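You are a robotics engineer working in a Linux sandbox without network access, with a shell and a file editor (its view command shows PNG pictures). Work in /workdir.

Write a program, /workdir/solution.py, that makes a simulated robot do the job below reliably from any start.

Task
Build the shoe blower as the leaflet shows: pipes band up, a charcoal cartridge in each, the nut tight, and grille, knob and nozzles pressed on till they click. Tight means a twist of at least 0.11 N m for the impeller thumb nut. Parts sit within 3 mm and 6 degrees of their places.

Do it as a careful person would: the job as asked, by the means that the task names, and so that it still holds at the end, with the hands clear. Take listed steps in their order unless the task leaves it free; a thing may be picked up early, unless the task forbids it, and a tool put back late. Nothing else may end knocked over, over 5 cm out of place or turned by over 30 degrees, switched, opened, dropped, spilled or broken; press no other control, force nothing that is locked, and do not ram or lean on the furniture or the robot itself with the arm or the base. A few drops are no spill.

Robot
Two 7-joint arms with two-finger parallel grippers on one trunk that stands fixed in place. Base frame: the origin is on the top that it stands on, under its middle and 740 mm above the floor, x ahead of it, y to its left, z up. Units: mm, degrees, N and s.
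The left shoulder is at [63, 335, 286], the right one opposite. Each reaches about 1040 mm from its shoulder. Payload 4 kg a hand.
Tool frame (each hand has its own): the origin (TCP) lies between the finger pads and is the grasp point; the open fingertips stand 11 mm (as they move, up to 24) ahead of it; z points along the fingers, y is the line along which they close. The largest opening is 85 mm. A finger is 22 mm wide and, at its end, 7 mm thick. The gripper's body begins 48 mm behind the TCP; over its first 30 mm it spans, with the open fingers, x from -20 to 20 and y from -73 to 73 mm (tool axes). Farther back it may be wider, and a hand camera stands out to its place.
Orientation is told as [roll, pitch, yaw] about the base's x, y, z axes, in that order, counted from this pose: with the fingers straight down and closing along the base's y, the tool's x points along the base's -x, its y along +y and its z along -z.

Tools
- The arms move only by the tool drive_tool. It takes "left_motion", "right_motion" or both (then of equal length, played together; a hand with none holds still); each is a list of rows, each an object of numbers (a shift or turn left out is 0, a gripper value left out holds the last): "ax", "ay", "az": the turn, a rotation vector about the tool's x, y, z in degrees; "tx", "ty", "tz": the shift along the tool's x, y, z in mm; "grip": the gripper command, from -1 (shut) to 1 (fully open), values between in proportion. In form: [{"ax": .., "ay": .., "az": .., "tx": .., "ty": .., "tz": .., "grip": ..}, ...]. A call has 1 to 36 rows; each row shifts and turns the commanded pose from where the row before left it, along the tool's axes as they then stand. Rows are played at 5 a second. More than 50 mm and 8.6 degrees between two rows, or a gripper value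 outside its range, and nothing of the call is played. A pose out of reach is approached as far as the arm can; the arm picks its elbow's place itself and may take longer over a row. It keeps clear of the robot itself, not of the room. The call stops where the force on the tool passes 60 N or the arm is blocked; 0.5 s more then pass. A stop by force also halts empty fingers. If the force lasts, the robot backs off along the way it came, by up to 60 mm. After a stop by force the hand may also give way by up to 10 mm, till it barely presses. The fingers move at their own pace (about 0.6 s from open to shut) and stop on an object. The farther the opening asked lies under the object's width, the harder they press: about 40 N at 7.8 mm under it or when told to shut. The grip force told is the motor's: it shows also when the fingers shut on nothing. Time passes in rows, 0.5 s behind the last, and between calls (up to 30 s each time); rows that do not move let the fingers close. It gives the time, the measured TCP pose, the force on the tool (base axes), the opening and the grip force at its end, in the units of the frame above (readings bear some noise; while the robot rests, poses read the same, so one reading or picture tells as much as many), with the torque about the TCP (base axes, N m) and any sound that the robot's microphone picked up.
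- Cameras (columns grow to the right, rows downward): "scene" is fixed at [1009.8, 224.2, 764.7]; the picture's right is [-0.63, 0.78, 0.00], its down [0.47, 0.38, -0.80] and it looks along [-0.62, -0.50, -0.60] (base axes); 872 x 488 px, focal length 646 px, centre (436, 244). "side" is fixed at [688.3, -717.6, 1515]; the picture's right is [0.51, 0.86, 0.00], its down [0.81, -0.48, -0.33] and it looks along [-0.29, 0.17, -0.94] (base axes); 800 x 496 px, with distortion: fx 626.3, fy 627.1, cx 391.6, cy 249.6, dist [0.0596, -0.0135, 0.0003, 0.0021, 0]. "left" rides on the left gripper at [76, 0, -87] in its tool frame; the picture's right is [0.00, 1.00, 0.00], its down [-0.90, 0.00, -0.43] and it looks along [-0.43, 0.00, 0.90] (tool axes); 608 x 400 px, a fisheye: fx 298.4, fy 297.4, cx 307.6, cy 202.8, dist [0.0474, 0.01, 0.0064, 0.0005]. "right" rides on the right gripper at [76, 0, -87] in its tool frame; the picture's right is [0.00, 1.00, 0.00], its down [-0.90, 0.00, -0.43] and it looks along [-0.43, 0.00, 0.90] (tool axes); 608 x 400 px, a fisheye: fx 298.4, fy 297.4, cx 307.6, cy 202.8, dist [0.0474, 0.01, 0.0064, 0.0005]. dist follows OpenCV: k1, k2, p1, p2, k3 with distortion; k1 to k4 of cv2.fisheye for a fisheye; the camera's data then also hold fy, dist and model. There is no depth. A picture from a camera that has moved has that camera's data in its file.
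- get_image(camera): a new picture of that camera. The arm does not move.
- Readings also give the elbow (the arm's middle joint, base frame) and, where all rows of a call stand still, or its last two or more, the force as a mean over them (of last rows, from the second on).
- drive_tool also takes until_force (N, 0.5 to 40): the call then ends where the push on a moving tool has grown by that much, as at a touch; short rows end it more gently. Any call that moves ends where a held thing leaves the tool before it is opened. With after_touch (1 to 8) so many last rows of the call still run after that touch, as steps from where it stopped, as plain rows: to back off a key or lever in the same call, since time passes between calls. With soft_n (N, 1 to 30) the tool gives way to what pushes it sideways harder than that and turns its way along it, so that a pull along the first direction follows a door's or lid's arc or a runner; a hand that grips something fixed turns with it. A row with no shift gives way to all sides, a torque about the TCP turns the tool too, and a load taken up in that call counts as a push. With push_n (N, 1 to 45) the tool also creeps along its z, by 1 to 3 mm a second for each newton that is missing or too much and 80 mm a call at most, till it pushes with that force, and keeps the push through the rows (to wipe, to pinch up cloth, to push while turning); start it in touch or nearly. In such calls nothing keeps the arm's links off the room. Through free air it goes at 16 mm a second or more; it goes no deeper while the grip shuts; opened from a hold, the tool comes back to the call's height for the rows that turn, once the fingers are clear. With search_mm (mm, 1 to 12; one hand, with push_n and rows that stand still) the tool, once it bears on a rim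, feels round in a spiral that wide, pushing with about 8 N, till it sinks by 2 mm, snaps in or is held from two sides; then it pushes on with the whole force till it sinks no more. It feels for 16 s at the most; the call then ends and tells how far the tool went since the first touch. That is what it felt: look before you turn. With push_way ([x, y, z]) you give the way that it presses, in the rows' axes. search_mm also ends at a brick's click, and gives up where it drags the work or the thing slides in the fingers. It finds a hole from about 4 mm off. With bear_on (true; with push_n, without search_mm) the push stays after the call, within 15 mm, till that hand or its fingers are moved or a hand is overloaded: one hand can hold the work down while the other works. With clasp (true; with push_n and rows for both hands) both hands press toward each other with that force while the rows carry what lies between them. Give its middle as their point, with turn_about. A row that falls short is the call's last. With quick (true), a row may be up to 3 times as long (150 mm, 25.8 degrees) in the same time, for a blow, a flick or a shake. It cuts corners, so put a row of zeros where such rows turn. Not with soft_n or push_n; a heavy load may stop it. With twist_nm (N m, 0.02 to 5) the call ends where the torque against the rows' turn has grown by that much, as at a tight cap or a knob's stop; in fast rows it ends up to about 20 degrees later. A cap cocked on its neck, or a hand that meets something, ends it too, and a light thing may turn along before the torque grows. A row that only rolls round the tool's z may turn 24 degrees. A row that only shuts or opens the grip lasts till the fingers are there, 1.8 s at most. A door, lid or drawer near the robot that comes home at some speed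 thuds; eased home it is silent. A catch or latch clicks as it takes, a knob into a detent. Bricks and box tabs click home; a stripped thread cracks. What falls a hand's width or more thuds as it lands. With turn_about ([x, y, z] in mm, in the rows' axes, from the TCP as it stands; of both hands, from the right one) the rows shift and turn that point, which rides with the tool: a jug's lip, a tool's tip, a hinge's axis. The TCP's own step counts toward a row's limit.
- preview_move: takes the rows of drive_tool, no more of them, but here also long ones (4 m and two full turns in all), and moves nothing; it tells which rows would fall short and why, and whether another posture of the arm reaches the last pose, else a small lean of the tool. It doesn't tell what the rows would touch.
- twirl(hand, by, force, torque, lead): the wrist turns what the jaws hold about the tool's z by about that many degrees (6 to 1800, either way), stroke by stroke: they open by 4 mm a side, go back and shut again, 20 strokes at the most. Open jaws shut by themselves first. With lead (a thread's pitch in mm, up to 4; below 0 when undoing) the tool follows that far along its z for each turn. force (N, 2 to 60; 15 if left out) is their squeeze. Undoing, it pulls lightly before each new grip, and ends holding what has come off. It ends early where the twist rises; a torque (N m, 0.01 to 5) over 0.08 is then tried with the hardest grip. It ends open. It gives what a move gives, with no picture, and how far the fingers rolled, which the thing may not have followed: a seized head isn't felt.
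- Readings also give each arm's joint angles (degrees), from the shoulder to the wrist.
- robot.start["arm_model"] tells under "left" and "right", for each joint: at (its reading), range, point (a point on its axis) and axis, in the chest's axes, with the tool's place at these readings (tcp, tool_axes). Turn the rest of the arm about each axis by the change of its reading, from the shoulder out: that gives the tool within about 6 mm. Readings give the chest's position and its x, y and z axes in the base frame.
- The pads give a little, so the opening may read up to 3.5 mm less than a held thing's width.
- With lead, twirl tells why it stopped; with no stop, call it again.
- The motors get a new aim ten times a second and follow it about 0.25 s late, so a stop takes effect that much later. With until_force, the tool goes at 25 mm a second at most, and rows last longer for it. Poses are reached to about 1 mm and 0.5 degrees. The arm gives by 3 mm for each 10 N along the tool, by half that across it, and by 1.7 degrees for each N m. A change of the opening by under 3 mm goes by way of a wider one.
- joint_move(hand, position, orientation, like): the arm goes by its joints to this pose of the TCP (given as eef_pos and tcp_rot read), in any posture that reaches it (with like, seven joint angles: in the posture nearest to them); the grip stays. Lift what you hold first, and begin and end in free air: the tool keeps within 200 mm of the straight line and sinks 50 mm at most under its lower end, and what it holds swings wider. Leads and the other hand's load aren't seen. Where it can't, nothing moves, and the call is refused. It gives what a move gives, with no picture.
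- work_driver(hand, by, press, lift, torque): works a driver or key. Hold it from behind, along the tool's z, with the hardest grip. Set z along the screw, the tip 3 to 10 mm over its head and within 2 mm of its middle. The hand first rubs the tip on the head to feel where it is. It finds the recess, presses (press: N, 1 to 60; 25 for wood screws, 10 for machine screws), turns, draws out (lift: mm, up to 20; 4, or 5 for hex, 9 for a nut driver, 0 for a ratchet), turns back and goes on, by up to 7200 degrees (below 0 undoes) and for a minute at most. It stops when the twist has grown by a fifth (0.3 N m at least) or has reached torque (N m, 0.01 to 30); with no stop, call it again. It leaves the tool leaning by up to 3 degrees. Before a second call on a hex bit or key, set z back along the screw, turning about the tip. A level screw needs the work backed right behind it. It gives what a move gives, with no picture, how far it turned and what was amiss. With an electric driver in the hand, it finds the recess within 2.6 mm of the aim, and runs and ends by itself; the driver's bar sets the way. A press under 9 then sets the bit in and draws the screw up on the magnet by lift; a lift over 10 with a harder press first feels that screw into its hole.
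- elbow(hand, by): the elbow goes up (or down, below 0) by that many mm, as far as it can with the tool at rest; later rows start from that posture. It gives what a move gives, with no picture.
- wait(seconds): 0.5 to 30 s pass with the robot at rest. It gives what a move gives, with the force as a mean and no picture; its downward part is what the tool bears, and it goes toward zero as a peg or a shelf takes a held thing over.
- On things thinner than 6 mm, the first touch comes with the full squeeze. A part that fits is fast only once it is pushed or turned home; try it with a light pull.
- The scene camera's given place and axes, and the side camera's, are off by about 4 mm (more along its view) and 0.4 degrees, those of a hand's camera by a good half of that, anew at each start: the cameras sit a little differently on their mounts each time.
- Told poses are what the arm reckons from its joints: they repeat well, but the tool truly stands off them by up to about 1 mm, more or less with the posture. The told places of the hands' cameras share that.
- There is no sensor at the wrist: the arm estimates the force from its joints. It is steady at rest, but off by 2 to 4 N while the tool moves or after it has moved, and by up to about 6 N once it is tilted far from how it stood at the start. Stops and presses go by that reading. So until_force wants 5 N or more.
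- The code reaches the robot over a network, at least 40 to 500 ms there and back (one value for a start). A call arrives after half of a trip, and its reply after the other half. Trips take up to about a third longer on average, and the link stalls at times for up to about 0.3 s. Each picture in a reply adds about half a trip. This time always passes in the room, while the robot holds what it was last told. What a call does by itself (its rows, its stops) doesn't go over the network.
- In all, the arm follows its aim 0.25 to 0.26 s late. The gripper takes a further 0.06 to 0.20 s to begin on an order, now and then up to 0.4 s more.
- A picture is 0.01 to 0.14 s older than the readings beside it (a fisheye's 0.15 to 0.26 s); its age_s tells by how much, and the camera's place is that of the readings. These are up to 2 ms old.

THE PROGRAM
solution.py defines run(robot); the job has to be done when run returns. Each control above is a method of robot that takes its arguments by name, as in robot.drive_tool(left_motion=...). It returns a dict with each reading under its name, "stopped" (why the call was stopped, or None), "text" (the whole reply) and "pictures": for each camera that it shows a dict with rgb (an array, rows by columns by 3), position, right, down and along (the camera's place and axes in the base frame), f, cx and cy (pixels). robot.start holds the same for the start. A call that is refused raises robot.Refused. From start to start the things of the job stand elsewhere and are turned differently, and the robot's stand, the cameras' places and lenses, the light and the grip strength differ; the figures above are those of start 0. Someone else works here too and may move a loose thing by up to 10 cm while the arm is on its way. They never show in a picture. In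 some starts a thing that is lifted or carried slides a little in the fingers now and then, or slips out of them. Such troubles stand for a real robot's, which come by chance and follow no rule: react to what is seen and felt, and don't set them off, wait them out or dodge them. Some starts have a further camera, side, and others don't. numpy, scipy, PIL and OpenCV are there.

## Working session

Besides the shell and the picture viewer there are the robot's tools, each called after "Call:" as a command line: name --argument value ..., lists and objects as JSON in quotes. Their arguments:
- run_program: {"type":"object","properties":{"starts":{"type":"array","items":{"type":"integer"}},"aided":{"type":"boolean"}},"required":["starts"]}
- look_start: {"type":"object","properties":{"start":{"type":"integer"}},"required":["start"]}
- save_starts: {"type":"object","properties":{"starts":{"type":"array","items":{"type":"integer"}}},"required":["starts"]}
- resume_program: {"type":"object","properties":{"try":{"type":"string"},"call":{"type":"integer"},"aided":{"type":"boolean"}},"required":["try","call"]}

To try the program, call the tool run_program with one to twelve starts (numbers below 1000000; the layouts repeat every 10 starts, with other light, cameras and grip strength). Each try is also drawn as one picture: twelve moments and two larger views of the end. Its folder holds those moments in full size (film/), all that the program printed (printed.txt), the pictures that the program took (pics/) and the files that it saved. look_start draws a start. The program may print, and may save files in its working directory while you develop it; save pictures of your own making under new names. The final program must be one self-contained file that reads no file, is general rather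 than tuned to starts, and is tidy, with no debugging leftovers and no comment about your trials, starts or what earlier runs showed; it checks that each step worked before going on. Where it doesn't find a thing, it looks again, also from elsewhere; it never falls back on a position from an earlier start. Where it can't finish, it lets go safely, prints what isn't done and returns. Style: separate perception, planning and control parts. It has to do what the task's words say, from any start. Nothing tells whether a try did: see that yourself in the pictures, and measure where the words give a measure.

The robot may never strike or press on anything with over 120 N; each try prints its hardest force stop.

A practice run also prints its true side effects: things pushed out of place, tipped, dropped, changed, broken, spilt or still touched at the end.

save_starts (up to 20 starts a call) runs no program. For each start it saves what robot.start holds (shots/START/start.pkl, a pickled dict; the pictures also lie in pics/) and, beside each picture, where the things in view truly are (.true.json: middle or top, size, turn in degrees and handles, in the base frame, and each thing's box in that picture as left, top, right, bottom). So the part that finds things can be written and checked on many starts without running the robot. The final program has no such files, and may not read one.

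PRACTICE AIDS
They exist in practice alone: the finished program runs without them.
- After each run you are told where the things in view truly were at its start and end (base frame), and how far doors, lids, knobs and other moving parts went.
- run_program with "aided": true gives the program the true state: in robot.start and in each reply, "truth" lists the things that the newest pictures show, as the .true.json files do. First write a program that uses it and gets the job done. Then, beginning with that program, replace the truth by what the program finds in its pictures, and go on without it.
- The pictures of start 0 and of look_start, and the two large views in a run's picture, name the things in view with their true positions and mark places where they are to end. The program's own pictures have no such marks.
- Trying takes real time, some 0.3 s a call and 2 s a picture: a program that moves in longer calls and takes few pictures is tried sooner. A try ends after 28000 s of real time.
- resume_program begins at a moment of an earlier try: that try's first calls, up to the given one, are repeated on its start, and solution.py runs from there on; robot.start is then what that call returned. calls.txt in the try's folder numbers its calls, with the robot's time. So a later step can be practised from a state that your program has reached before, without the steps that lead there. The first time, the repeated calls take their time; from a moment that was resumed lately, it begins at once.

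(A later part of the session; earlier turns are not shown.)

```bash
cd /workdir && cat src/50_job.py; cat dev/spy.py dev/build.sh dev/seg.sh dev/sum.py dev/ed.py
```

```text
# ------------------------------------------------------------------ The job

TOUCH = 9.0                      # the push that counts as a touch
PRESSES = (15.0, 22.0, 30.0)     # the pushes that are tried in turn on a part that has to click
NUT_PINCH = 17.0                 # an opening at which the fingers slip on the nut before they can strip it
NUT_TIGHT, NUT_FIRM = 0.15, 0.22  # the twist that the nut has to hold, and the one that it is then given


class BaseMoved(Trouble):
    """The base is no longer where it was."""


class Missing(Trouble):
    """A thing was looked for everywhere in vain."""


class Builder:
    """Carries out the leaflet's steps with the right arm and its camera."""

    def __init__(self, robot):
        self.robot, self.arm, self.bench = robot, Arm(robot, "right"), Bench()
        self.reach, self.mount, self.wood, self.hold = self.arm.reach, np.zeros(6), None, None
        self.tight = False

    # Looking

    def look(self):
        if self.hold and not self.arm.holds(self.hold.opening):
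            raise Dropped("it slipped out of the fingers")
        view = View(self.robot.get_image(camera="right")["pictures"]["right"], self.mount, self.wood)
        view.hide_hand(self.arm.at, self.arm.axes, self.arm.read("opening"))
        if self.wood is None:
            self.wood = view.wood = wood_tone([view])
        if self.hold:
            self.hold.track(view)
        return view

    @property
    def safe_height(self):
        return travel_height(self.bench, self.hold and self.hold.kind)

    def look_from(self, pose):
        self.arm.travel(pose, self.safe_height, None if self.hold else OPEN)
        return self.look()

    def lookouts(self, near=None):
        """Poses to look at the table from, first from both sides of a given place."""
        poses = [self.reach.pose(*place) for place in LOOKOUTS]
        if near is not None:
            distance = np.clip(gap(near, self.reach.shoulder), 220, 580)
            poses[:0] = [self.reach.pose(distance, self.reach.outward(near), 270, roll) for roll in (0, 130)]
        return list(filter(self.reach.allows, (pose.raised(self.safe_height) for pose in poses)))

    def find_base(self):
        for pose in self.lookouts(self.bench.base and self.bench.base.at):
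            view = self.look_from(pose)
            found = measure_base(view, search_base(view), self.bench.mounted, rough=True)
            if found.support > 0.6 and found.seen > 0.55:
                self.bench.base = found.as_base
                return
        raise Missing("the base was not found")

    def check_base(self, view, spot, glance=False):
        """Makes sure that the base has stayed, and takes over its new fit; of a glance only a good one."""
        found = measure_base(view, self.bench.base, self.bench.mounted)
        if glance and found.seen < 0.2:
            return
        if found.support < 0.5 or gap(found.as_base.place(spot), self.bench.base.place(spot)) > 8:
            raise BaseMoved("the base has been moved")
        if found.support > 0.8 or not glance:
            self.bench.base = found.as_base

    def calibrate(self):
        """Finds the base, and from views of it from four sides how the camera sits on its mount."""
        self.find_base()
        middle = self.bench.base.at
        distance, outward = np.clip(gap(middle, self.reach.shoulder), 150, 560), self.reach.outward(middle)
        poses = [self.reach.pose(distance, outward, 200, roll) for roll in (-135, -45, 45, 135)]
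        views = [self.look_from(self.reach.lifted(pose)) for pose in poses]
        found = measure_mount(views, self.bench.base)
        if found.support < 0.8:
            raise Trouble("the base was not seen clearly")
        self.bench.base, self.mount, self.wood = found.as_base, found.mount, wood_tone(views)

    def survey(self, kinds, near=None):
        """Looks around until enough parts of these kinds are known."""
        for pose in self.lookouts(near):
            if all(self.bench.lacks(kind) <= 0 for kind in kinds):
                return
            self.bench.note(self.look_from(pose))

    # Picking up

    def approach(self, kind, spot):
        """Brings the open fingers just over a part of this kind; returns its foot and the grasp."""
        near = self.arm.at
        for _ in range(8):
            if not self.bench.known(kind):
                self.survey([kind], near)
            if not self.bench.known(kind):
                break
            part, first = plan_grasp(self.reach, self.bench, self.bench.known(kind), spot)
            near, top = part.at, part.at[2] + kind.height
            seen = self.bench.note(self.look_from(first.raised(top + 80)))
            same = [other for other in seen if other.kind is kind and gap(other.at, near) < 15]
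            if not same:
                self.bench.forget(kind, near)
                continue
            part, grasp = plan_grasp(self.reach, self.bench, same, spot)
            turned = np.abs(grasp.axes - first.axes).max() > 0.2
            self.arm.travel(grasp.raised(top + 36), self.safe_height * turned, loose_opening(kind))
            found = measure_part(self.look(), kind, part.at, 4.5)
            if found.support > 0.45:
                return point(found.at, part.at[2]), grasp.shifted(point(found.at - part.at, 0))
        raise Missing(f"no {kind.name} was found")

    def fetch(self, kind, spot):
        foot, grasp = self.approach(kind, spot)
        if gap(grasp.at, self.arm.at) > 0.8:
            self.arm.shift(point(grasp.at - self.arm.at, 0))
        if self.arm.shift(grasp.at - self.arm.at, step=5, force=TOUCH):
            raise Trouble(f"the fingers met something beside the {kind.name}")
        width = 2 * kind.radius - kind.squash
        self.arm.clasp(width if kind.squash else 0)
        if not self.arm.holds(width) or self.arm.read("opening") > width + 4:
            raise Trouble(f"the fingers missed the {kind.name}")
        self.hold = Hold(kind, self.look(), foot, turn("z", self.arm.pose.heading), self.arm.read("opening"))
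        self.bench.forget(kind, foot)
        if kind is PIPE:
            self.bench.pegs.append((*foot[:2], 11, 0, 55))
        self.arm.shift(55 * UP, step=10)
        self.look()

    def release(self):
        kind, self.hold = self.hold.kind, None
        self.arm.grip(loose_opening(kind))
        self.arm.shift((kind.height - kind.tips + 25) * UP, step=20)

    def put_back(self):
        """Stands the held part where it came from."""
        hold, heading = self.hold, self.reach.outward(self.hold.origin)
        self.look_from(carrying_pose(hold, self.arm.pose, hold.origin + 55 * UP, heading))
        self.arm.shift(point(hold.origin - hold.foot, 0))
        self.arm.shift((hold.origin[2] - hold.foot[2] - 1) * UP, step=5, force=TOUCH)
        self.release()
        self.bench.loose.append(Part(hold.kind, hold.origin))

    # Putting in place

    def mouth_in(self, view, spot, guess):
        """Where the mouth for the held part stands. That of a pipe is measured on the pipe itself."""
        kind = self.hold.kind
        if kind not in (CARTRIDGE, NOZZLE):
            return self.bench.base.place(spot, kind.mouth)
        if kind is NOZZLE:
            view.hide_part(CARTRIDGE, point(guess, CARTRIDGE.seat + CARTRIDGE.sunk), np.eye(3))
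        found = measure_part(view, PIPE, point(guess, PIPE.seat), 3, sunk=90)
        return point(found.at if found.support > 0.65 else guess, kind.mouth)

    def hover(self, spot):
        """Brings the held part high over its spot; returns where the mouth is."""
        hold, kind = self.hold, self.hold.kind
        if abs(hold.tilt) > 4 and kind is not PIPE:
            raise Trouble(f"the {kind.name} has tilted in the fingers")
        _, pose = best_pose(self.reach, self.bench, kind, self.bench.base.place(spot, kind.seat),
                            self.arm.pose.lean - hold.tilt)
        if pose is None:
            raise Trouble(f"the {kind.name} does not reach its place as it is held")
        foot = self.bench.base.place(spot, kind.mouth + 55) - 15 * toward(pose.heading)
        view = self.look_from(carrying_pose(hold, self.arm.pose, foot, pose.heading))
        self.check_base(view, spot)
        return self.mouth_in(view, spot, self.bench.base.place(spot))

    def line_up(self, spot, mouth):
        """Stands the held part upright just over the mouth; returns where that is, as seen from there."""
        hold = self.hold
        for corrections in range(4):
            goal = mouth + (13 if hold.kind is NOZZLE else 7) * UP
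            if abs(hold.tilt) > 4 and hold.kind is not PIPE:
                raise Trouble(f"the {hold.kind.name} has tilted in the fingers")
            if abs(hold.tilt) > 1.2:
                self.arm.move(carrying_pose(hold, self.arm.pose, goal, self.arm.pose.heading))
            elif gap(goal, hold.foot) > 0.3 + 0.2 * corrections or abs(goal[2] - hold.foot[2]) > 3:
                self.arm.shift(goal - hold.foot, step=15)
            else:
                break
            view = self.look()
            self.check_base(view, spot, glance=True)
            mouth = self.mouth_in(view, spot, mouth)
        return mouth

    def lower(self, force):
        """Lowers the held part until it pushes with this force; returns how far it still is from home."""
        kind = self.hold.kind
        self.arm.shift((kind.seat - (0 if kind.squash else 10) - self.hold.foot[2]) * UP, step=2, force=force)
        self.look()
        if self.hold.foot[2] < kind.seat - 6:
            raise BaseMoved(f"the {kind.name} met nothing")
        return self.hold.foot[2] - kind.seat

    def push_home(self):
        """Tries the held part where it is; tells whether it went home, with a click if it has one."""
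        self.arm.sounds.clear()
        left = self.lower(self.hold.kind.touch)
        if not self.hold.kind.clicks:
            return left < 2.2
        for force in PRESSES:
            if left < 7 and "snap" not in "".join(self.arm.sounds):
                left = self.lower(force)
        return "snap" in "".join(self.arm.sounds)

    def insert(self, spot):
        """Lines the held part up and feels for the mouth with light touches until it is home."""
        hold = self.hold
        for _ in range(2):
            aim = Aim(self.line_up(spot, self.hover(spot)))
            for _ in range(14):
                if self.push_home():
                    return
                aim.missed(hold.foot)
                self.arm.shift((hold.kind.mouth + 3 - hold.foot[2]) * UP)
                self.look()
                if abs(hold.tilt) > 1.2:
                    break
                self.arm.shift(point(aim.best - hold.foot, 0))
        raise Trouble(f"the {hold.kind.name} does not go in")

    def shows(self, view, kind, spot, z, within=3.0):
        """Whether a view shows a part of this kind on its spot, with its foot at this height."""
        due = self.bench.base.place(spot, z)
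        found = measure_part(view, kind, due, 4.5, kind.sunk)
        return found.support > 0.45 and gap(found.at, due) < within

    def in_place(self, kind, spot):
        """Looks from two sides whether a part sits in its place."""
        for roll in (0, 100):
            foot = self.bench.base.place(spot, kind.seat)
            pose = Pose(foot + (kind.height + 55) * UP, self.reach.outward(foot) + roll)
            view = self.look_from(self.reach.lifted(pose.raised(self.safe_height)))
            self.check_base(view, spot)
            if self.shows(view, kind, spot, kind.seat):
                return True
        return False

    def mount_part(self, kind, spot):
        if (kind, spot) not in self.bench.done:
            if not self.hold:
                self.fetch(kind, spot)
            self.insert(spot)
            self.bench.done.append((kind, spot))
            self.release()
            if self.shows(self.look(), kind, spot, kind.seat):
                return
        if not self.in_place(kind, spot):
            self.bench.done.pop()
            raise Dropped(f"the {kind.name} is not in its place")

    def run_down(self, stroke):
        """Turns the nut stroke by stroke; tells whether it came to hold against the twist."""
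        arc = stroke[0].heading - stroke[-1].heading
        for turns in np.arange(arc, 360 * (NUT_TURNS + 3), arc) / 360:
            if gap(stroke[0].at, self.arm.at) > 1.2:
                self.arm.move(stroke[0])
            self.arm.grip(NUT_PINCH)
            if not self.arm.holds(2 * NUT.radius):
                raise BaseMoved("the fingers missed the nut")
            self.arm.follow(stroke[1:], start=stroke[0])
            self.arm.grip(loose_opening(NUT))
            if turns < NUT_TURNS:
                self.arm.follow(stroke[-2::-1], start=stroke[-1])
            elif self.arm.twist(NUT_TIGHT):
                self.arm.twist(NUT_FIRM)
                return True
            else:
                self.arm.follow(stroke[::-1], loose_opening(NUT))
        return False

    def tighten(self):
        """Screws the nut, which rests on the shaft, down tight."""
        stroke = plan_stroke(self.reach, self.bench.base.place(FAN, NUT_HOME))
        over = stroke[len(stroke) // 2].shifted(45 * UP)
        if gap(over.at, self.arm.at) > 10:
            self.look_from(over)
        self.arm.move(over, loose_opening(NUT))
        self.check_base(self.look(), FAN)
        stroke = plan_stroke(self.reach, self.bench.base.place(FAN, NUT_HOME))
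        self.arm.move(stroke[0].shifted(20 * UP))
        if self.arm.shift(stroke[0].at - self.arm.at, step=4, force=TOUCH):
            raise Trouble("the fingers met something beside the nut")
        held = self.run_down(stroke)
        self.arm.shift(35 * UP)
        view = self.look()
        self.check_base(view, FAN)
        self.tight = held and self.shows(view, NUT, FAN, NUT_HOME, within=2.0)
        if not self.tight:
            raise Trouble("the nut is not tight")

    # Dealing with troubles

    def back_out(self):
        """Takes the hand out of the work, empty."""
        if self.hold:
            self.put_back()
        else:
            self.arm.grip(min(self.arm.read("opening") + 10, OPEN))
            self.arm.shift(30 * UP)

    def unstick(self):
        """Takes the arm up and into an easy posture."""
        pose = self.lookouts()[0]
        with suppress(Stuck):
            if not self.hold:
                self.back_out()
            self.arm.shift(max(pose.at[2] - self.arm.at[2], 0) * UP, step=30)
        self.arm.reset(pose)

    def find_again(self):
        """Looks for a part that has fallen."""
        kind = STEPS[len(self.bench.done)][0]
        self.survey([kind], self.arm.at)

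    def attempt(self, action):
        """Carries out an action; after a trouble it puts that right and begins the action again."""
        remedy = None
        for tries_left in range(9, -1, -1):
            try:
                if remedy:
                    remedy()
                return action()
            except Trouble as trouble:
                if isinstance(trouble, Dropped):
                    self.hold = None
                if isinstance(trouble, Missing) or not tries_left:
                    raise
                remedies = {BaseMoved: self.look_for_base, Dropped: self.find_again, Stuck: self.unstick}
                remedy = remedies.get(type(trouble), self.back_out)

    def look_for_base(self):
        if not self.hold:
            self.back_out()
        self.find_base()

    def park_left_arm(self):
        idle = Arm(self.robot, "left")
        aside = idle.reach.pose(340, 45, 400, 60)
        try:
            idle.travel(aside, 0)
        except Stuck:
            idle.reset(aside)

    def build(self):
        self.park_left_arm()
        self.attempt(self.calibrate)
        self.attempt(partial(self.survey, KINDS))
        for kind, spot in STEPS:
            self.attempt(partial(self.mount_part, kind, spot))
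            if kind is NUT:
                self.attempt(self.tighten)

    def leave(self):
        """Lets go of what the hand holds and takes it clear of the work."""
        with suppress(Trouble, self.robot.Refused):
            if self.hold:
                self.put_back()
        with suppress(Trouble, self.robot.Refused):
            self.arm.grip(min(self.arm.read("opening") + 14, OPEN))
            self.arm.travel(self.lookouts()[0], self.safe_height, OPEN)

    def left_undone(self):
        steps = [f"fit the {kind.name}" for kind, _ in STEPS[len(self.bench.done):]]
        return steps if self.tight else ["tighten the nut"] + steps


def run(robot):
    builder = Builder(robot)
    try:
        builder.build()
    except (Trouble, robot.Refused) as trouble:
        print(f"Stopped: {trouble}. Not done: {', '.join(builder.left_undone())}.")
    builder.leave()


# ---- development logging
import pickle as _pk, time as _tm, traceback as _tb, os as _os
np.set_printoptions(precision=2, suppress=True, linewidth=220)
_LOG = open('log.txt', 'w'); _S = dict(n=0, truth=[], b=None, quiet=0, calls=0, t0=_tm.time())
def _log(*a): print(*a, file=_LOG, flush=True)
def _wrap(owner, name, after=None, before=None):
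    g = globals()
    f = g[name] if owner is None else getattr(owner, name)
    def w(*a, **k):
        if before: before(*a, **k)
        r = f(*a, **k)
        if after: after(r, *a, **k)
        return r
    if owner is None: g[name] = w
    else: setattr(owner, name, w)
def _nm(x):
    if isinstance(x, Kind): return x.name
    if isinstance(x, Part): return f'{x.kind.name}@{x.at[:2].round(0)}'
    if isinstance(x, Pose): return f'pose{x.at.round(0)}h{x.heading:.0f}l{x.lean:.0f}'
    if isinstance(x, View): return 'view'
    if isinstance(x, list) and len(x) > 9: return f'[{len(x)}]'
    if isinstance(x, (list, tuple)) and x and isinstance(x[0], (Kind, Part, Pose)): return '[' + ','.join(map(_nm, x)) + ']'
    return str(x)
_play = Arm.play
def _aplay(self, rows, **k):
    try: return _play(self, rows, **k)
    finally:
        r = self.reading; p = self.pose
        what = f'{len(rows)}rows' + ''.join(f' {a}={v}' for a, v in k.items())
        st = (r['stopped'] or '').split(';')[0].replace('(right hand)', '').replace('the force on the tool changed by as much as was asked', 'FORCE')
        _log(f"    t{r['clock']:.0f} {what} -> {self.at} h{p.heading:.0f} l{p.lean:.1f} F{self.read('ft_force')} Tz{self.read('torque')[2]} op{self.read('opening')}/{self.read('grasp_force')}", st, r.get('heard') or '')
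        if 'short' in r['text'] or 'reach' in r['text']: _log('    TEXT', [l for l in r['text'].split('\n') if 'short' in l or 'reach' in l], self.read('joint angles'))
Arm.play = _aplay
_wrap(Arm, 'twist', lambda r, a, t: _log(f"    TWIST {t} -> {r} rolled {a.reading.get('fingers rolled')} strokes {a.reading.get('strokes')} {a.reading['stopped']} {a.at} h{a.pose.heading:.0f} op{a.read('opening')}", a.reading.get('heard') or ''))
_wrap(Arm, 'clasp', lambda r, a, o: _log(f"    clasped op{a.read('opening')}/{a.read('grasp_force')}"))
class _Robot:
    def __init__(s, r): s.r = r
    def __getattr__(s, n):
        _S['calls'] += n in ('drive_tool', 'twirl', 'joint_move', 'wait', 'elbow', 'preview_move')
        return getattr(s.r, n)
    def get_image(s, **k):
        _S['calls'] += 1
        r = s.r.get_image(**k); _S['n'] += 1; _S['truth'] = r.get('truth', []); b = _S['b']
        h = b.hold
        _pk.dump(dict(pic=r['pictures']['right'], at=b.arm.at, axes=b.arm.axes, op=b.arm.read('opening'), truth=_S['truth'], mount=b.mount, wood=b.wood,
                      base=b.bench.base and (b.bench.base.at, b.bench.base.yaw), mounted=b.bench.mounted,
                      hold=h and (h.kind.name, h.in_view, h.opening)), open(f"v{_S['n']:03d}.pkl", 'wb'))
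        _log(f"  pic {_S['n']} call {_S['calls']}")
        return r
def _fit(f): return f'{f.at} s{f.support:.2f} v{f.seen:.2f}'
def _true(at, r=25):
    ts = [t for t in _S['truth'] if gap(t['centre'], at) < r and t['name'] != 'blower base']
    return ' '.join(f"<{t['name'].split()[-1]} {t['centre'][:2]} z{t['foot_top_z'][0]} t{t['tilt']}>" for t in ts)
def _q(d):
    def f(*a, **k): _S['quiet'] += d
    return f
_wrap(None, 'find_kind', before=_q(1), after=_q(-1))
_wrap(None, 'measure_part', lambda r, v, kind, at, *a, **k: _S['quiet'] or _log('      part', kind.name, _fit(r), 'off', r.at - at, _true(at)))
_track = Hold.track
def _htrack(h, v):
    foot, axes = v.at + v.axes @ h.in_view[0], v.axes @ h.in_view[1]; _track(h, v); d = (h.foot - foot) @ axes
    _log('      held', h.foot, f'tilt {h.tilt:.1f}', f'SLID {d}' if np.abs(d).max() > .05 else '', _true(h.foot, 8))
Hold.track = _htrack
_wrap(Hold, '__init__', lambda r, h, kind, v, foot, axes, op: _log('      grip', h.foot, 'off', (h.foot - foot) @ axes, len(h.edges)))
_wrap(None, 'measure_base', lambda r, v, b, c, **k: _log('      base', _fit(r), f'yaw {r.as_base.yaw:.2f} off', r.at[:2] - b.at[:2]))
_wrap(None, 'measure_mount', lambda r, v, b: _log('      mount', _fit(r), r.mount))
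_wrap(Bench, 'note', lambda r, s, v: _log('      note', *[f'{p.kind.name[:3]}({p.at[0]:.0f},{p.at[1]:.0f}){p.score:.1f}' for p in r], '| lacks', [k.name[:3] + str(s.lacks(k)) for k in KINDS if s.lacks(k)]))
_wrap(None, 'plan_grasp', lambda r, reach, *a: _log('      plan', _nm(r[0]), _nm(r[1]), f'roll {r[1].heading - reach.outward(r[1].at):.0f}'))
for _n, _f in list(vars(Builder).items()):
    if callable(_f) and _n not in ('look', 'look_from', 'lookouts', 'check_base', '__init__', 'mouth_in', 'shows', 'push_home', 'attempt'):
        _wrap(Builder, _n, before=lambda s, *a, _n=_n, **k: _log(_n.upper(), *map(_nm, a)))
_wrap(Builder, '__init__', before=lambda s, r: _S.update(b=s))
_ti = Trouble.__init__
Trouble.__init__ = lambda s, *a: (_log('!! TROUBLE', type(s).__name__, *a), _ti(s, *a))[1]
_run = run
def run(robot):
    try: _run(_Robot(robot))
    except Exception: _log(_tb.format_exc()); print(_tb.format_exc()[-150:])
    _log('END real', round(_tm.time() - _S['t0']), 'cpu', round(_tm.process_time()), 'pics', _S['n'])
#!/bin/bash
# builds solution.py from src, plus optional extra (experiment) files
cd /workdir; cat src/*.py > /tmp/sol_lib.py; cat src/*.py "$@" > solution.py; python3 -m py_compile solution.py
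#!/bin/bash
# seg.sh RUN from_pic to_pic [width]
awk -v a=$2 -v b=$3 '/^  pic /{n=$2} n>=a && n<=b' /workdir/runs/$1/log.txt | sed 's/stopped in row/row/; s/until_force=/uf/; s/^ *//' | cut -c1-${4:-170}
import sys,re,glob
# one line per attempt: sum.py RUNGLOB [all]
for d in sorted(glob.glob('/workdir/runs/'+sys.argv[1])):
    L=open(d+'/log.txt').read().split('\n'); print('==',d.split('/')[-1],[l for l in L if l.startswith('END')],*[l.strip()[6:] for l in L if l.startswith('      mount')])
    cur='';pic=0;odd=False
    def flush():
        if cur and (odd or len(sys.argv)>2): print(cur)
    for i,l in enumerate(L):
        if l.startswith('  pic'): pic=int(l.split()[1])
        if l.startswith('MOUNT_PART'): flush(); cur='%s@%d:'%(l.split()[1][:4],pic); odd=False; n=0
        elif l.startswith('!!'): cur+=' !![%d %s]'%(pic,l[11:70]); odd=True
        elif l.startswith('      plan'): pl=re.search(r'l(-?\d+) roll (-?\d+)',l); 
        elif l.startswith('INSERT'): cur+=' L%s/r%s'%pl.groups()
        elif l.startswith('LOWER'):
            z=[x for x in L[i+1:i+5] if x.startswith('      held')]; n+=1
            cur+=' %s>%s%s'%(l.split()[1][:-2],re.search(r'(-?[\d.]+) *\] tilt',z[0])[1][:5] if z else '?','*' if 'snap' in L[i+1] else ''); odd|=n>(3 if cur[:4]=='nozz' else 1)
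        elif l.startswith('RELEASE'):
            z=[x for x in L[i+1:i+7] if x.startswith('      part')]
            if z:
                m=re.search(r's([\d.]+) v[\d.]+ off \[ *(\S+) +(\S+)',z[0]); g=(float(m[2])**2+float(m[3])**2)**.5; cur+=' chk s%s d%.1f'%(m[1],g); odd|=g>2 or float(m[1])<.53
        elif 'TWIST' in l: cur+=' tw%s/%s'%(l.split()[3][0],l.split()[5]); odd|=cur.count(' tw')>3
        elif 'SLID' in l: cur+=' SLID@%d'%pic; odd=True
        elif l.startswith('    TEXT') and 'left hand' not in l: cur+=' SHORT'; odd=True
    flush()
def sub(s,a,b):
    assert s.count(a)==1,(s.count(a),a); return s.replace(a,b)
def between(s,a,b,new):
    i=s.index(a); j=s.index(b,i) if b else len(s); return s[:i]+new+s[j:]
```

```bash
cd /workdir; cat dev/ev.py dev/ov.py dev/ovb.py; ls runs | tail -30
```

```text
import sys; sys.path[:0]=['/workdir/dev','/tmp']
from geo import pic_of, truth_of, glob, pickle, json
from sol_lib import *
import time
np.set_printoptions(precision=2,suppress=True,linewidth=200)
CAM=np.array([[0,-.9026,-.4305],[1,0,0],[0,-.4305,.9026]])  # camera axes (columns) in the tool frame
def view_of(png,mount=np.zeros(6),wood=None,opening=85):
    v=View(pic_of(png),mount,wood); axes=v.told_axes@CAM.T; at=v.told_at-axes@[76,0,-87]
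    v.hide_hand(at,axes,opening); v.tool=(at,axes); return v
NAMES={'fan impeller':IMPELLER,'impeller thumb nut':NUT,'fan cowl':COWL,'filter pad':PAD,'intake grille':GRILLE,'timer knob':KNOB,'air pipe':PIPE,'charcoal cartridge':CARTRIDGE,'air nozzle':NOZZLE}
def draw(v,outline,at,axes=np.eye(3),im=None,scale=1,col=(255,0,255)):
    im=cv2.resize(v.rgb,None,fx=scale,fy=scale,interpolation=cv2.INTER_CUBIC) if im is None else im
    for p in v.project(at+outline[:,:3]@axes.T): cv2.circle(im,tuple(int(round((k+.5)*scale-.5)) for k in p),0 if scale<3 else 1,col,-1)
    return im
def pk(run,n,mount=None):
    d=pickle.load(open(f'/workdir/runs/{run}/v{n:03d}.pkl','rb'))
    v=View(d['pic'],d['mount'] if mount is None else mount,d['wood']); v.hide_hand(d['at'],d['axes'],d['op']); v.d=d
    v.heading=bearing(d['axes'][:,0]); v.base=d['base'] and Base(*d['base']); return v
KIND={k.name:k for k in KINDS}
import sys; sys.path.insert(0,'/workdir/dev')
from ev import *
from PIL import Image
def tile(v,kind=None,f=None,op=None,crop=(190,150,430,380),sc=2,txt=''):
    im=cv2.resize(v.rgb,None,fx=sc,fy=sc,interpolation=cv2.INTER_CUBIC)
    im=(255*(im/255.)**0.6).astype(np.uint8)
    if f is not None:
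        o=part_outline(kind,(v.at-f.at)@f.axes,narrowed=op/(2*kind.radius) if kind.squash and op else 1.0)
        o=o[~np.isnan(v.read(v.free,f.at+o[:,:3]@f.axes.T))]
        draw(v,o,f.at,f.axes,im,sc)
    im=im[crop[1]*sc:crop[3]*sc,crop[0]*sc:crop[2]*sc].copy(); cv2.putText(im,txt,(4,14),0,0.5,(255,0,255),1); return im
def sheet(T,cols=4,name='/tmp/m.png'):
    while len(T)%cols: T.append(0*T[0])
    Image.fromarray(np.vstack([np.hstack(T[i:i+cols]) for i in range(0,len(T),cols)])).save(name)
import sys; sys.path.insert(0,'/workdir/dev')
from ov import *
def held_view(run,n):
    v=pk(run,n); d=v.d
    if d['hold']:
        k,iv,op=d['hold']; v.hide_part(KIND[k],v.at+v.axes@iv[0],v.axes@iv[1])
    return v
def base_tile(run,n,sc=2):
    v=held_view(run,n); f=measure_base(v,v.base,v.d['mounted'])
    o=base_outline(v.d['mounted'],(v.at-f.at)@f.axes); o=o[~np.isnan(v.read(v.free,f.at+o[:,:3]@f.axes.T))]
    s,px,ac,_=trace(v,o,f.at,f.axes,1.5); e=((v.project(f.at+s[:,:3]@f.axes.T)-px)*ac).sum(1)
    im=cv2.resize(v.rgb,None,fx=sc,fy=sc,interpolation=cv2.INTER_CUBIC)
    P=v.project(f.at+o[:,:3]@f.axes.T)
    for p in P: cv2.circle(im,tuple(int((q+.5)*sc) for q in p),1,(255,0,255),-1)
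    for p,k in zip(v.project(f.at+s[:,:3]@f.axes.T),e):
        if abs(k)<.7: cv2.circle(im,tuple(int((q+.5)*sc) for q in p),1,(0,200,0),-1)
    c=np.clip(((P.min(0)+P.max(0))/2*sc).astype(int),(380,260),(608*sc-380,400*sc-260))
    im=im[c[1]-260:c[1]+260,c[0]-380:c[0]+380].copy(); cv2.putText(im,f'{run} {n} s{f.support:.2f}',(4,14),0,.5,(255,0,255),1); return im
if __name__=='__main__':
    sheet([base_tile('015_start'+a.split(':')[0] if '_' not in a else a.split(':')[0],int(a.split(':')[1])) for a in sys.argv[1:]],2)
009_start7
010_start7
011_start17
012_start7
013_start0
013_start1
013_start2
013_start3
014_start10
014_start12
015_start12
015_start17
015_start2
015_start24
015_start25
015_start26
015_start28
015_start29
018_start17
018_start19
018_start33
018_start36
018_start40
018_start43
018_start47
018_start5
018_start61
018_start64
018_start66
018_start8
```

View /workdir/start0/pics/000_scene.png

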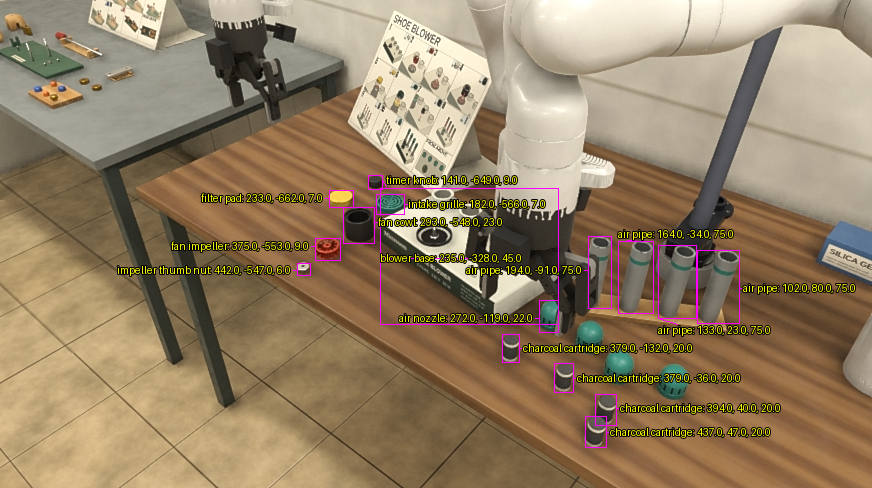

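```bash
cd /workdir && tail -22 runs/018_start19/log.txt | cut -c1-200; echo; grep -n "TROUBLE\|TWIST\|^MOUNT" runs/018_start19/log.txt | cut -c1-200; echo; tail -14 runs/018_start36/log.txt | cut -c1-200;  grep -n "TROUBLE\|TWIST\|^MOUNT" runs/018_start36/log.txt | cut -c1-200
```

```text
    t296 1rows -> [ 312.2 -402.7  105.2] h74 l0.3 F[-0.1, -0.1, -0.8] Tz0.19 op21.1/12.3  
    t302 25rows -> [ 312.3 -402.6  105.5] h-106 l-0.2 F[-1.3, 1.0, -0.4] Tz0.27 op21.1/12.5  
    t304 1rows -> [ 312.3 -402.6  105.4] h-106 l-0.2 F[-1.4, 0.8, -0.3] Tz0.24 op36.0/0.0  
    t309 25rows -> [ 312.  -402.7  105.6] h74 l0.3 F[-1.6, 0.8, -0.4] Tz0.32 op36.0/0.1  
    t311 1rows -> [ 312.2 -402.7  105.5] h74 l0.3 F[-0.6, 0.2, -1.2] Tz0.34 op21.1/12.5  
    t317 25rows -> [ 312.3 -402.5  105.4] h-106 l-0.2 F[-1.0, 0.2, 0.2] Tz0.25 op21.1/12.7  
    t318 1rows -> [ 312.3 -402.4  105.3] h-106 l-0.2 F[-1.0, 0.2, 0.0] Tz0.27 op36.0/0.0  
    t324 25rows -> [ 312.  -402.8  105.5] h74 l0.2 F[-0.8, 1.5, -0.9] Tz0.17 op36.0/0.0  
    t325 1rows -> [ 312.2 -402.8  105.5] h74 l0.2 F[-0.7, 1.0, -0.6] Tz0.14 op21.1/12.5  
    t331 25rows -> [ 312.3 -402.6  105.7] h-106 l-0.1 F[-1.0, 0.8, -1.2] Tz0.13 op21.1/11.4  
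    t333 1rows -> [ 312.3 -402.6  105.7] h-106 l-0.1 F[-0.7, 1.4, -1.3] Tz0.13 op36.0/0.0  
    t339 25rows -> [ 312.1 -402.9  105.6] h74 l0.4 F[-1.1, 0.3, -1.6] Tz0.25 op36.0/0.1  
    t340 1rows -> [ 312.1 -402.8  105.5] h74 l0.4 F[-0.7, 0.3, -1.6] Tz0.23 op21.1/12.0  
    t346 25rows -> [ 312.1 -402.7  105.4] h-106 l-0.3 F[0.1, 0.6, -0.4] Tz0.26 op21.1/12.1  
    t347 1rows -> [ 312.1 -402.8  105.3] h-106 l-0.3 F[0.0, 0.5, -0.3] Tz0.28 op36.0/0.0  
    TWIST 0.15 -> False rolled 24.0 strokes 1 None [ 312.1 -402.8  105.5] h-130 op32.7 
    t354 26rows -> [ 312.1 -402.8  105.5] h-130 l-0.3 F[-0.5, -0.4, -0.9] Tz0.32 op32.7/0.1  
LEFT_UNDONE
LEAVE
    t355 1rows -> [ 312.1 -402.8  105.5] h-130 l-0.3 F[-0.6, -0.4, -1.0] Tz0.31 op46.9/0.0  
    t361 23rows -> [ 460.3 -331.   330.3] h-0 l-0.0 F[-0.4, -0.7, -1.7] Tz0.17 op85.1/0.0  
END real 467 cpu 12 pics 40

36:MOUNT_PART impeller (-45.0, -38.0)
75:MOUNT_PART nut (-45.0, -38.0)
96:!! TROUBLE Dropped it slipped out of the fingers
103:MOUNT_PART nut (-45.0, -38.0)
141:!! TROUBLE BaseMoved the nut met nothing
148:MOUNT_PART nut (-45.0, -38.0)
240:    TWIST 0.15 -> False rolled 24.0 strokes 1 None [ 312.1 -402.8  105.5] h-130 op32.7 

    t281 25rows -> [ 285.2 -380.8  105.2] h-103 l0.1 F[-1.0, -1.1, -0.3] Tz0.05 op21.1/14.3  
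    t282 1rows -> [ 285.2 -380.8  105.2] h-103 l0.1 F[-0.3, -0.3, -0.1] Tz0.07 op36.0/0.0  
    TWIST 0.15 -> False rolled 24.0 strokes 1 None [ 284.8 -381.4  105.7] h-127 op32.5 
    t294 26rows -> [ 286.2 -380.8  105.5] h77 l0.0 F[-0.3, 0.2, -0.8] Tz0.03 op35.6/0.1  
    t295 1rows -> [ 285.2 -380.7  105.8] h77 l-0.0 F[-1.5, 3.3, -0.1] Tz0.02 op21.7/13.9  
    t301 25rows -> [ 285.3 -380.5  106.5] h-103 l-0.1 F[-2.4, -0.6, 1.0] Tz0.02 op21.7/13.9  
    t302 1rows -> [ 285.7 -381.3  106.2] h-103 l-0.1 F[0.1, -0.6, -1.3] Tz-0.1 op36.0/0.1  
    TWIST 0.15 -> False rolled 24.0 strokes 2 None [ 284.9 -380.6  106.5] h-130 op32.9 
    t315 26rows -> [ 284.9 -380.6  106.5] h-130 l-0.1 F[-1.3, -0.4, -0.9] Tz0.01 op32.9/0.0  
LEFT_UNDONE
LEAVE
    t316 1rows -> [ 284.9 -380.6  106.5] h-130 l-0.1 F[-1.2, -0.4, -1.0] Tz0.02 op46.8/0.1  
    t321 23rows -> [ 460.3 -330.2  330.2] h-0 l0.1 F[-0.3, 0.8, 0.2] Tz-0.05 op85.2/0.0  
END real 445 cpu 7 pics 28
33:MOUNT_PART impeller (-45.0, -38.0)
81:MOUNT_PART nut (-45.0, -38.0)
178:    TWIST 0.15 -> False rolled 24.0 strokes 1 None [ 284.8 -381.4  105.7] h-127 op32.5 
183:    TWIST 0.15 -> False rolled 24.0 strokes 2 None [ 284.9 -380.6  106.5] h-130 op32.9 
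```

```bash
cd /workdir && grep -n "TROUBLE\|^MOUNT" runs/018_start5/log.txt | cut -c1-200; dev/seg.sh 018_start5 86 96 190
```

```text
36:MOUNT_PART impeller (-45.0, -38.0)
75:MOUNT_PART nut (-45.0, -38.0)
183:MOUNT_PART cowl (-45.0, -38.0)
226:MOUNT_PART filter pad (-45.0, -38.0)
273:MOUNT_PART grille (-45.0, -38.0)
316:MOUNT_PART knob (85.0, -38.0)
337:!! TROUBLE Dropped it slipped out of the fingers
344:MOUNT_PART knob (85.0, -38.0)
383:MOUNT_PART pipe (-117.0, 47.8)
426:MOUNT_PART pipe (-39.0, 47.8)
469:MOUNT_PART pipe (39.0, 47.8)
490:!! TROUBLE Dropped it slipped out of the fingers
533:MOUNT_PART pipe (39.0, 47.8)
581:MOUNT_PART pipe (117.0, 47.8)
624:!! TROUBLE Missing no pipe was found
pic 86 call 253
held [ 209.54 -379.33   84.85] tilt 0.1  <pipe [210.0, -381.0] z85.0 t1>
base [ 249.17 -331.68    0.36] s0.96 v0.54 yaw 101.43 off [-0.15  0.21]
LOWER 9.0
t585 20rows uf9.0 -> [ 211.3 -380.3  207.5] h-29 l-0.4 F[0.4, -0.4, -1.1] Tz-0.11 op30.7/31.8 row 18 : FORCE 
pic 87 call 255
held [ 210.46 -380.09   57.2 ] tilt 0.2  <pipe [210.0, -381.0] z58.0 t0>
RELEASE
t587 1rows -> [ 211.3 -380.3  207.5] h-29 l-0.4 F[0.8, -0.4, -1.9] Tz-0.14 op45.9/0.0  
t589 4rows -> [ 210.6 -380.2  267. ] h-29 l-0.4 F[0.2, -0.3, -1.2] Tz-0.19 op45.9/0.0  
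pic 88 call 258
part pipe [ 210.64 -380.48   58.02] s0.80 v1.00 off [ 0.59 -1.1   0.02] <pipe [210.0, -382.0] z58.0 t0>
MOUNT_PART pipe (39.0, 47.8)
FETCH pipe (39.0, 47.8)
APPROACH pipe (39.0, 47.8)
plan pipe@[135.  25.] pose[135.  26. 130.]h78l8 roll 0
t595 22rows -> [135.   25.9 220.3] h78 l7.7 F[0.5, -1.3, -1.0] Tz-0.13 op85.1/0.1  
pic 89 call 260
note noz(209,49)2.0 car(269,-6)2.0 pip(135,-40)2.0 car(338,23)2.0 pip(135,25)2.0 noz(308,-87)2.0 car(370,-71)2.0 nut(-187,203)0.0 | lacks ['nut-1']
plan pipe@[135.  25.] pose[136.  26. 130.]h78l8 roll 0
t599 5rows -> [136.   25.2 176.5] h78 l8.1 F[-1.2, -0.7, -1.2] Tz-0.13 op45.9/0.1  
pic 90 call 262
part pipe [135.5   24.78  10.02] s0.86 v1.00 off [ 0.14 -0.21  0.02] <pipe [135.0, 23.0] z10.0 t0>
t602 11rows uf9.0 -> [135.3  26.  130.1] h78 l8.1 F[-0.5, -0.4, -0.8] Tz-0.2 op45.9/0.1  
t604 1rows -> [135.2  26.  130. ] h78 l8.1 F[-0.5, -0.5, -0.7] Tz-0.2 op31.4/32.0  
clasped op31.4/32.0
pic 91 call 266
grip [134.91  24.69  10.01] off [-0.21  0.56  0.01] 141
t609 7rows -> [135.9  25.8 185.1] h78 l8.1 F[0.1, -1.8, -2.5] Tz-0.15 op31.4/31.7  
pic 92 call 268
held [135.7   24.65  64.73] tilt 0.0  <pipe [136.0, 23.0] z65.0 t0>
INSERT (39.0, 47.8)
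HOVER (39.0, 47.8)
!! TROUBLE Dropped it slipped out of the fingers
t613 24rows -> [ 238.4 -183.9  334.4] h58 l7.8 F[-1.8, 0.0, -1.0] Tz-0.16 op0.0/24.3 row 15 : the held thing left the tool thud
FIND_AGAIN
SURVEY [pipe] [ 238.4 -183.9  334.4]
t616 6rows -> [ 237.9 -183.1  270.4] h39 l0.2 F[0.5, 0.2, -1.6] Tz-0.16 op85.1/0.1  
pic 93 call 271
note pip(136,-40)2.0 noz(313,-83)2.0 noz(401,-245)2.0 noz(210,50)2.0 car(270,-6)2.0 | lacks ['nut-1', 'pip1']
t622 21rows -> [ 238.5 -183.6  269.4] h169 l0.4 F[-0.9, 0.0, -2.1] Tz-0.16 op85.1/0.0  
pic 94 call 273
note noz(210,49)2.0 noz(284,132)2.0 noz(400,-245)2.0 car(339,23)2.0 car(270,-6)2.0 noz(313,-83)2.0 car(371,-71)2.0 car(419,-109)2.0 nut(357,-140)0.2 kno(123,39)0.1 | lacks ['nut-2', 'kno-1',
t629 26rows -> [ 460.4 -330.3  329.1] h0 l0.3 F[-1.8, -0.2, -1.1] Tz-0.08 op85.1/0.1  
pic 95 call 275
note noz(313,-81)2.0 noz(402,-244)2.0 car(421,-107)2.0 car(373,-71)2.0 car(341,23)2.0 car(273,-6)2.0 kno(343,-141)0.0 | lacks ['nut-1', 'kno-2', 'pip1']
t634 14rows -> [ 288.2 -656.9  329.4] h-55 l0.2 F[0.4, -1.5, -0.2] Tz-0.08 op85.1/0.0  
pic 96 call 277
note | lacks ['nut-1', 'kno-2', 'pip1']
t641 24rows -> [319.7 -24.2 329. ] h50 l-0.0 F[0.1, 0.6, -0.2] Tz-0.21 op85.1/0.0  
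```

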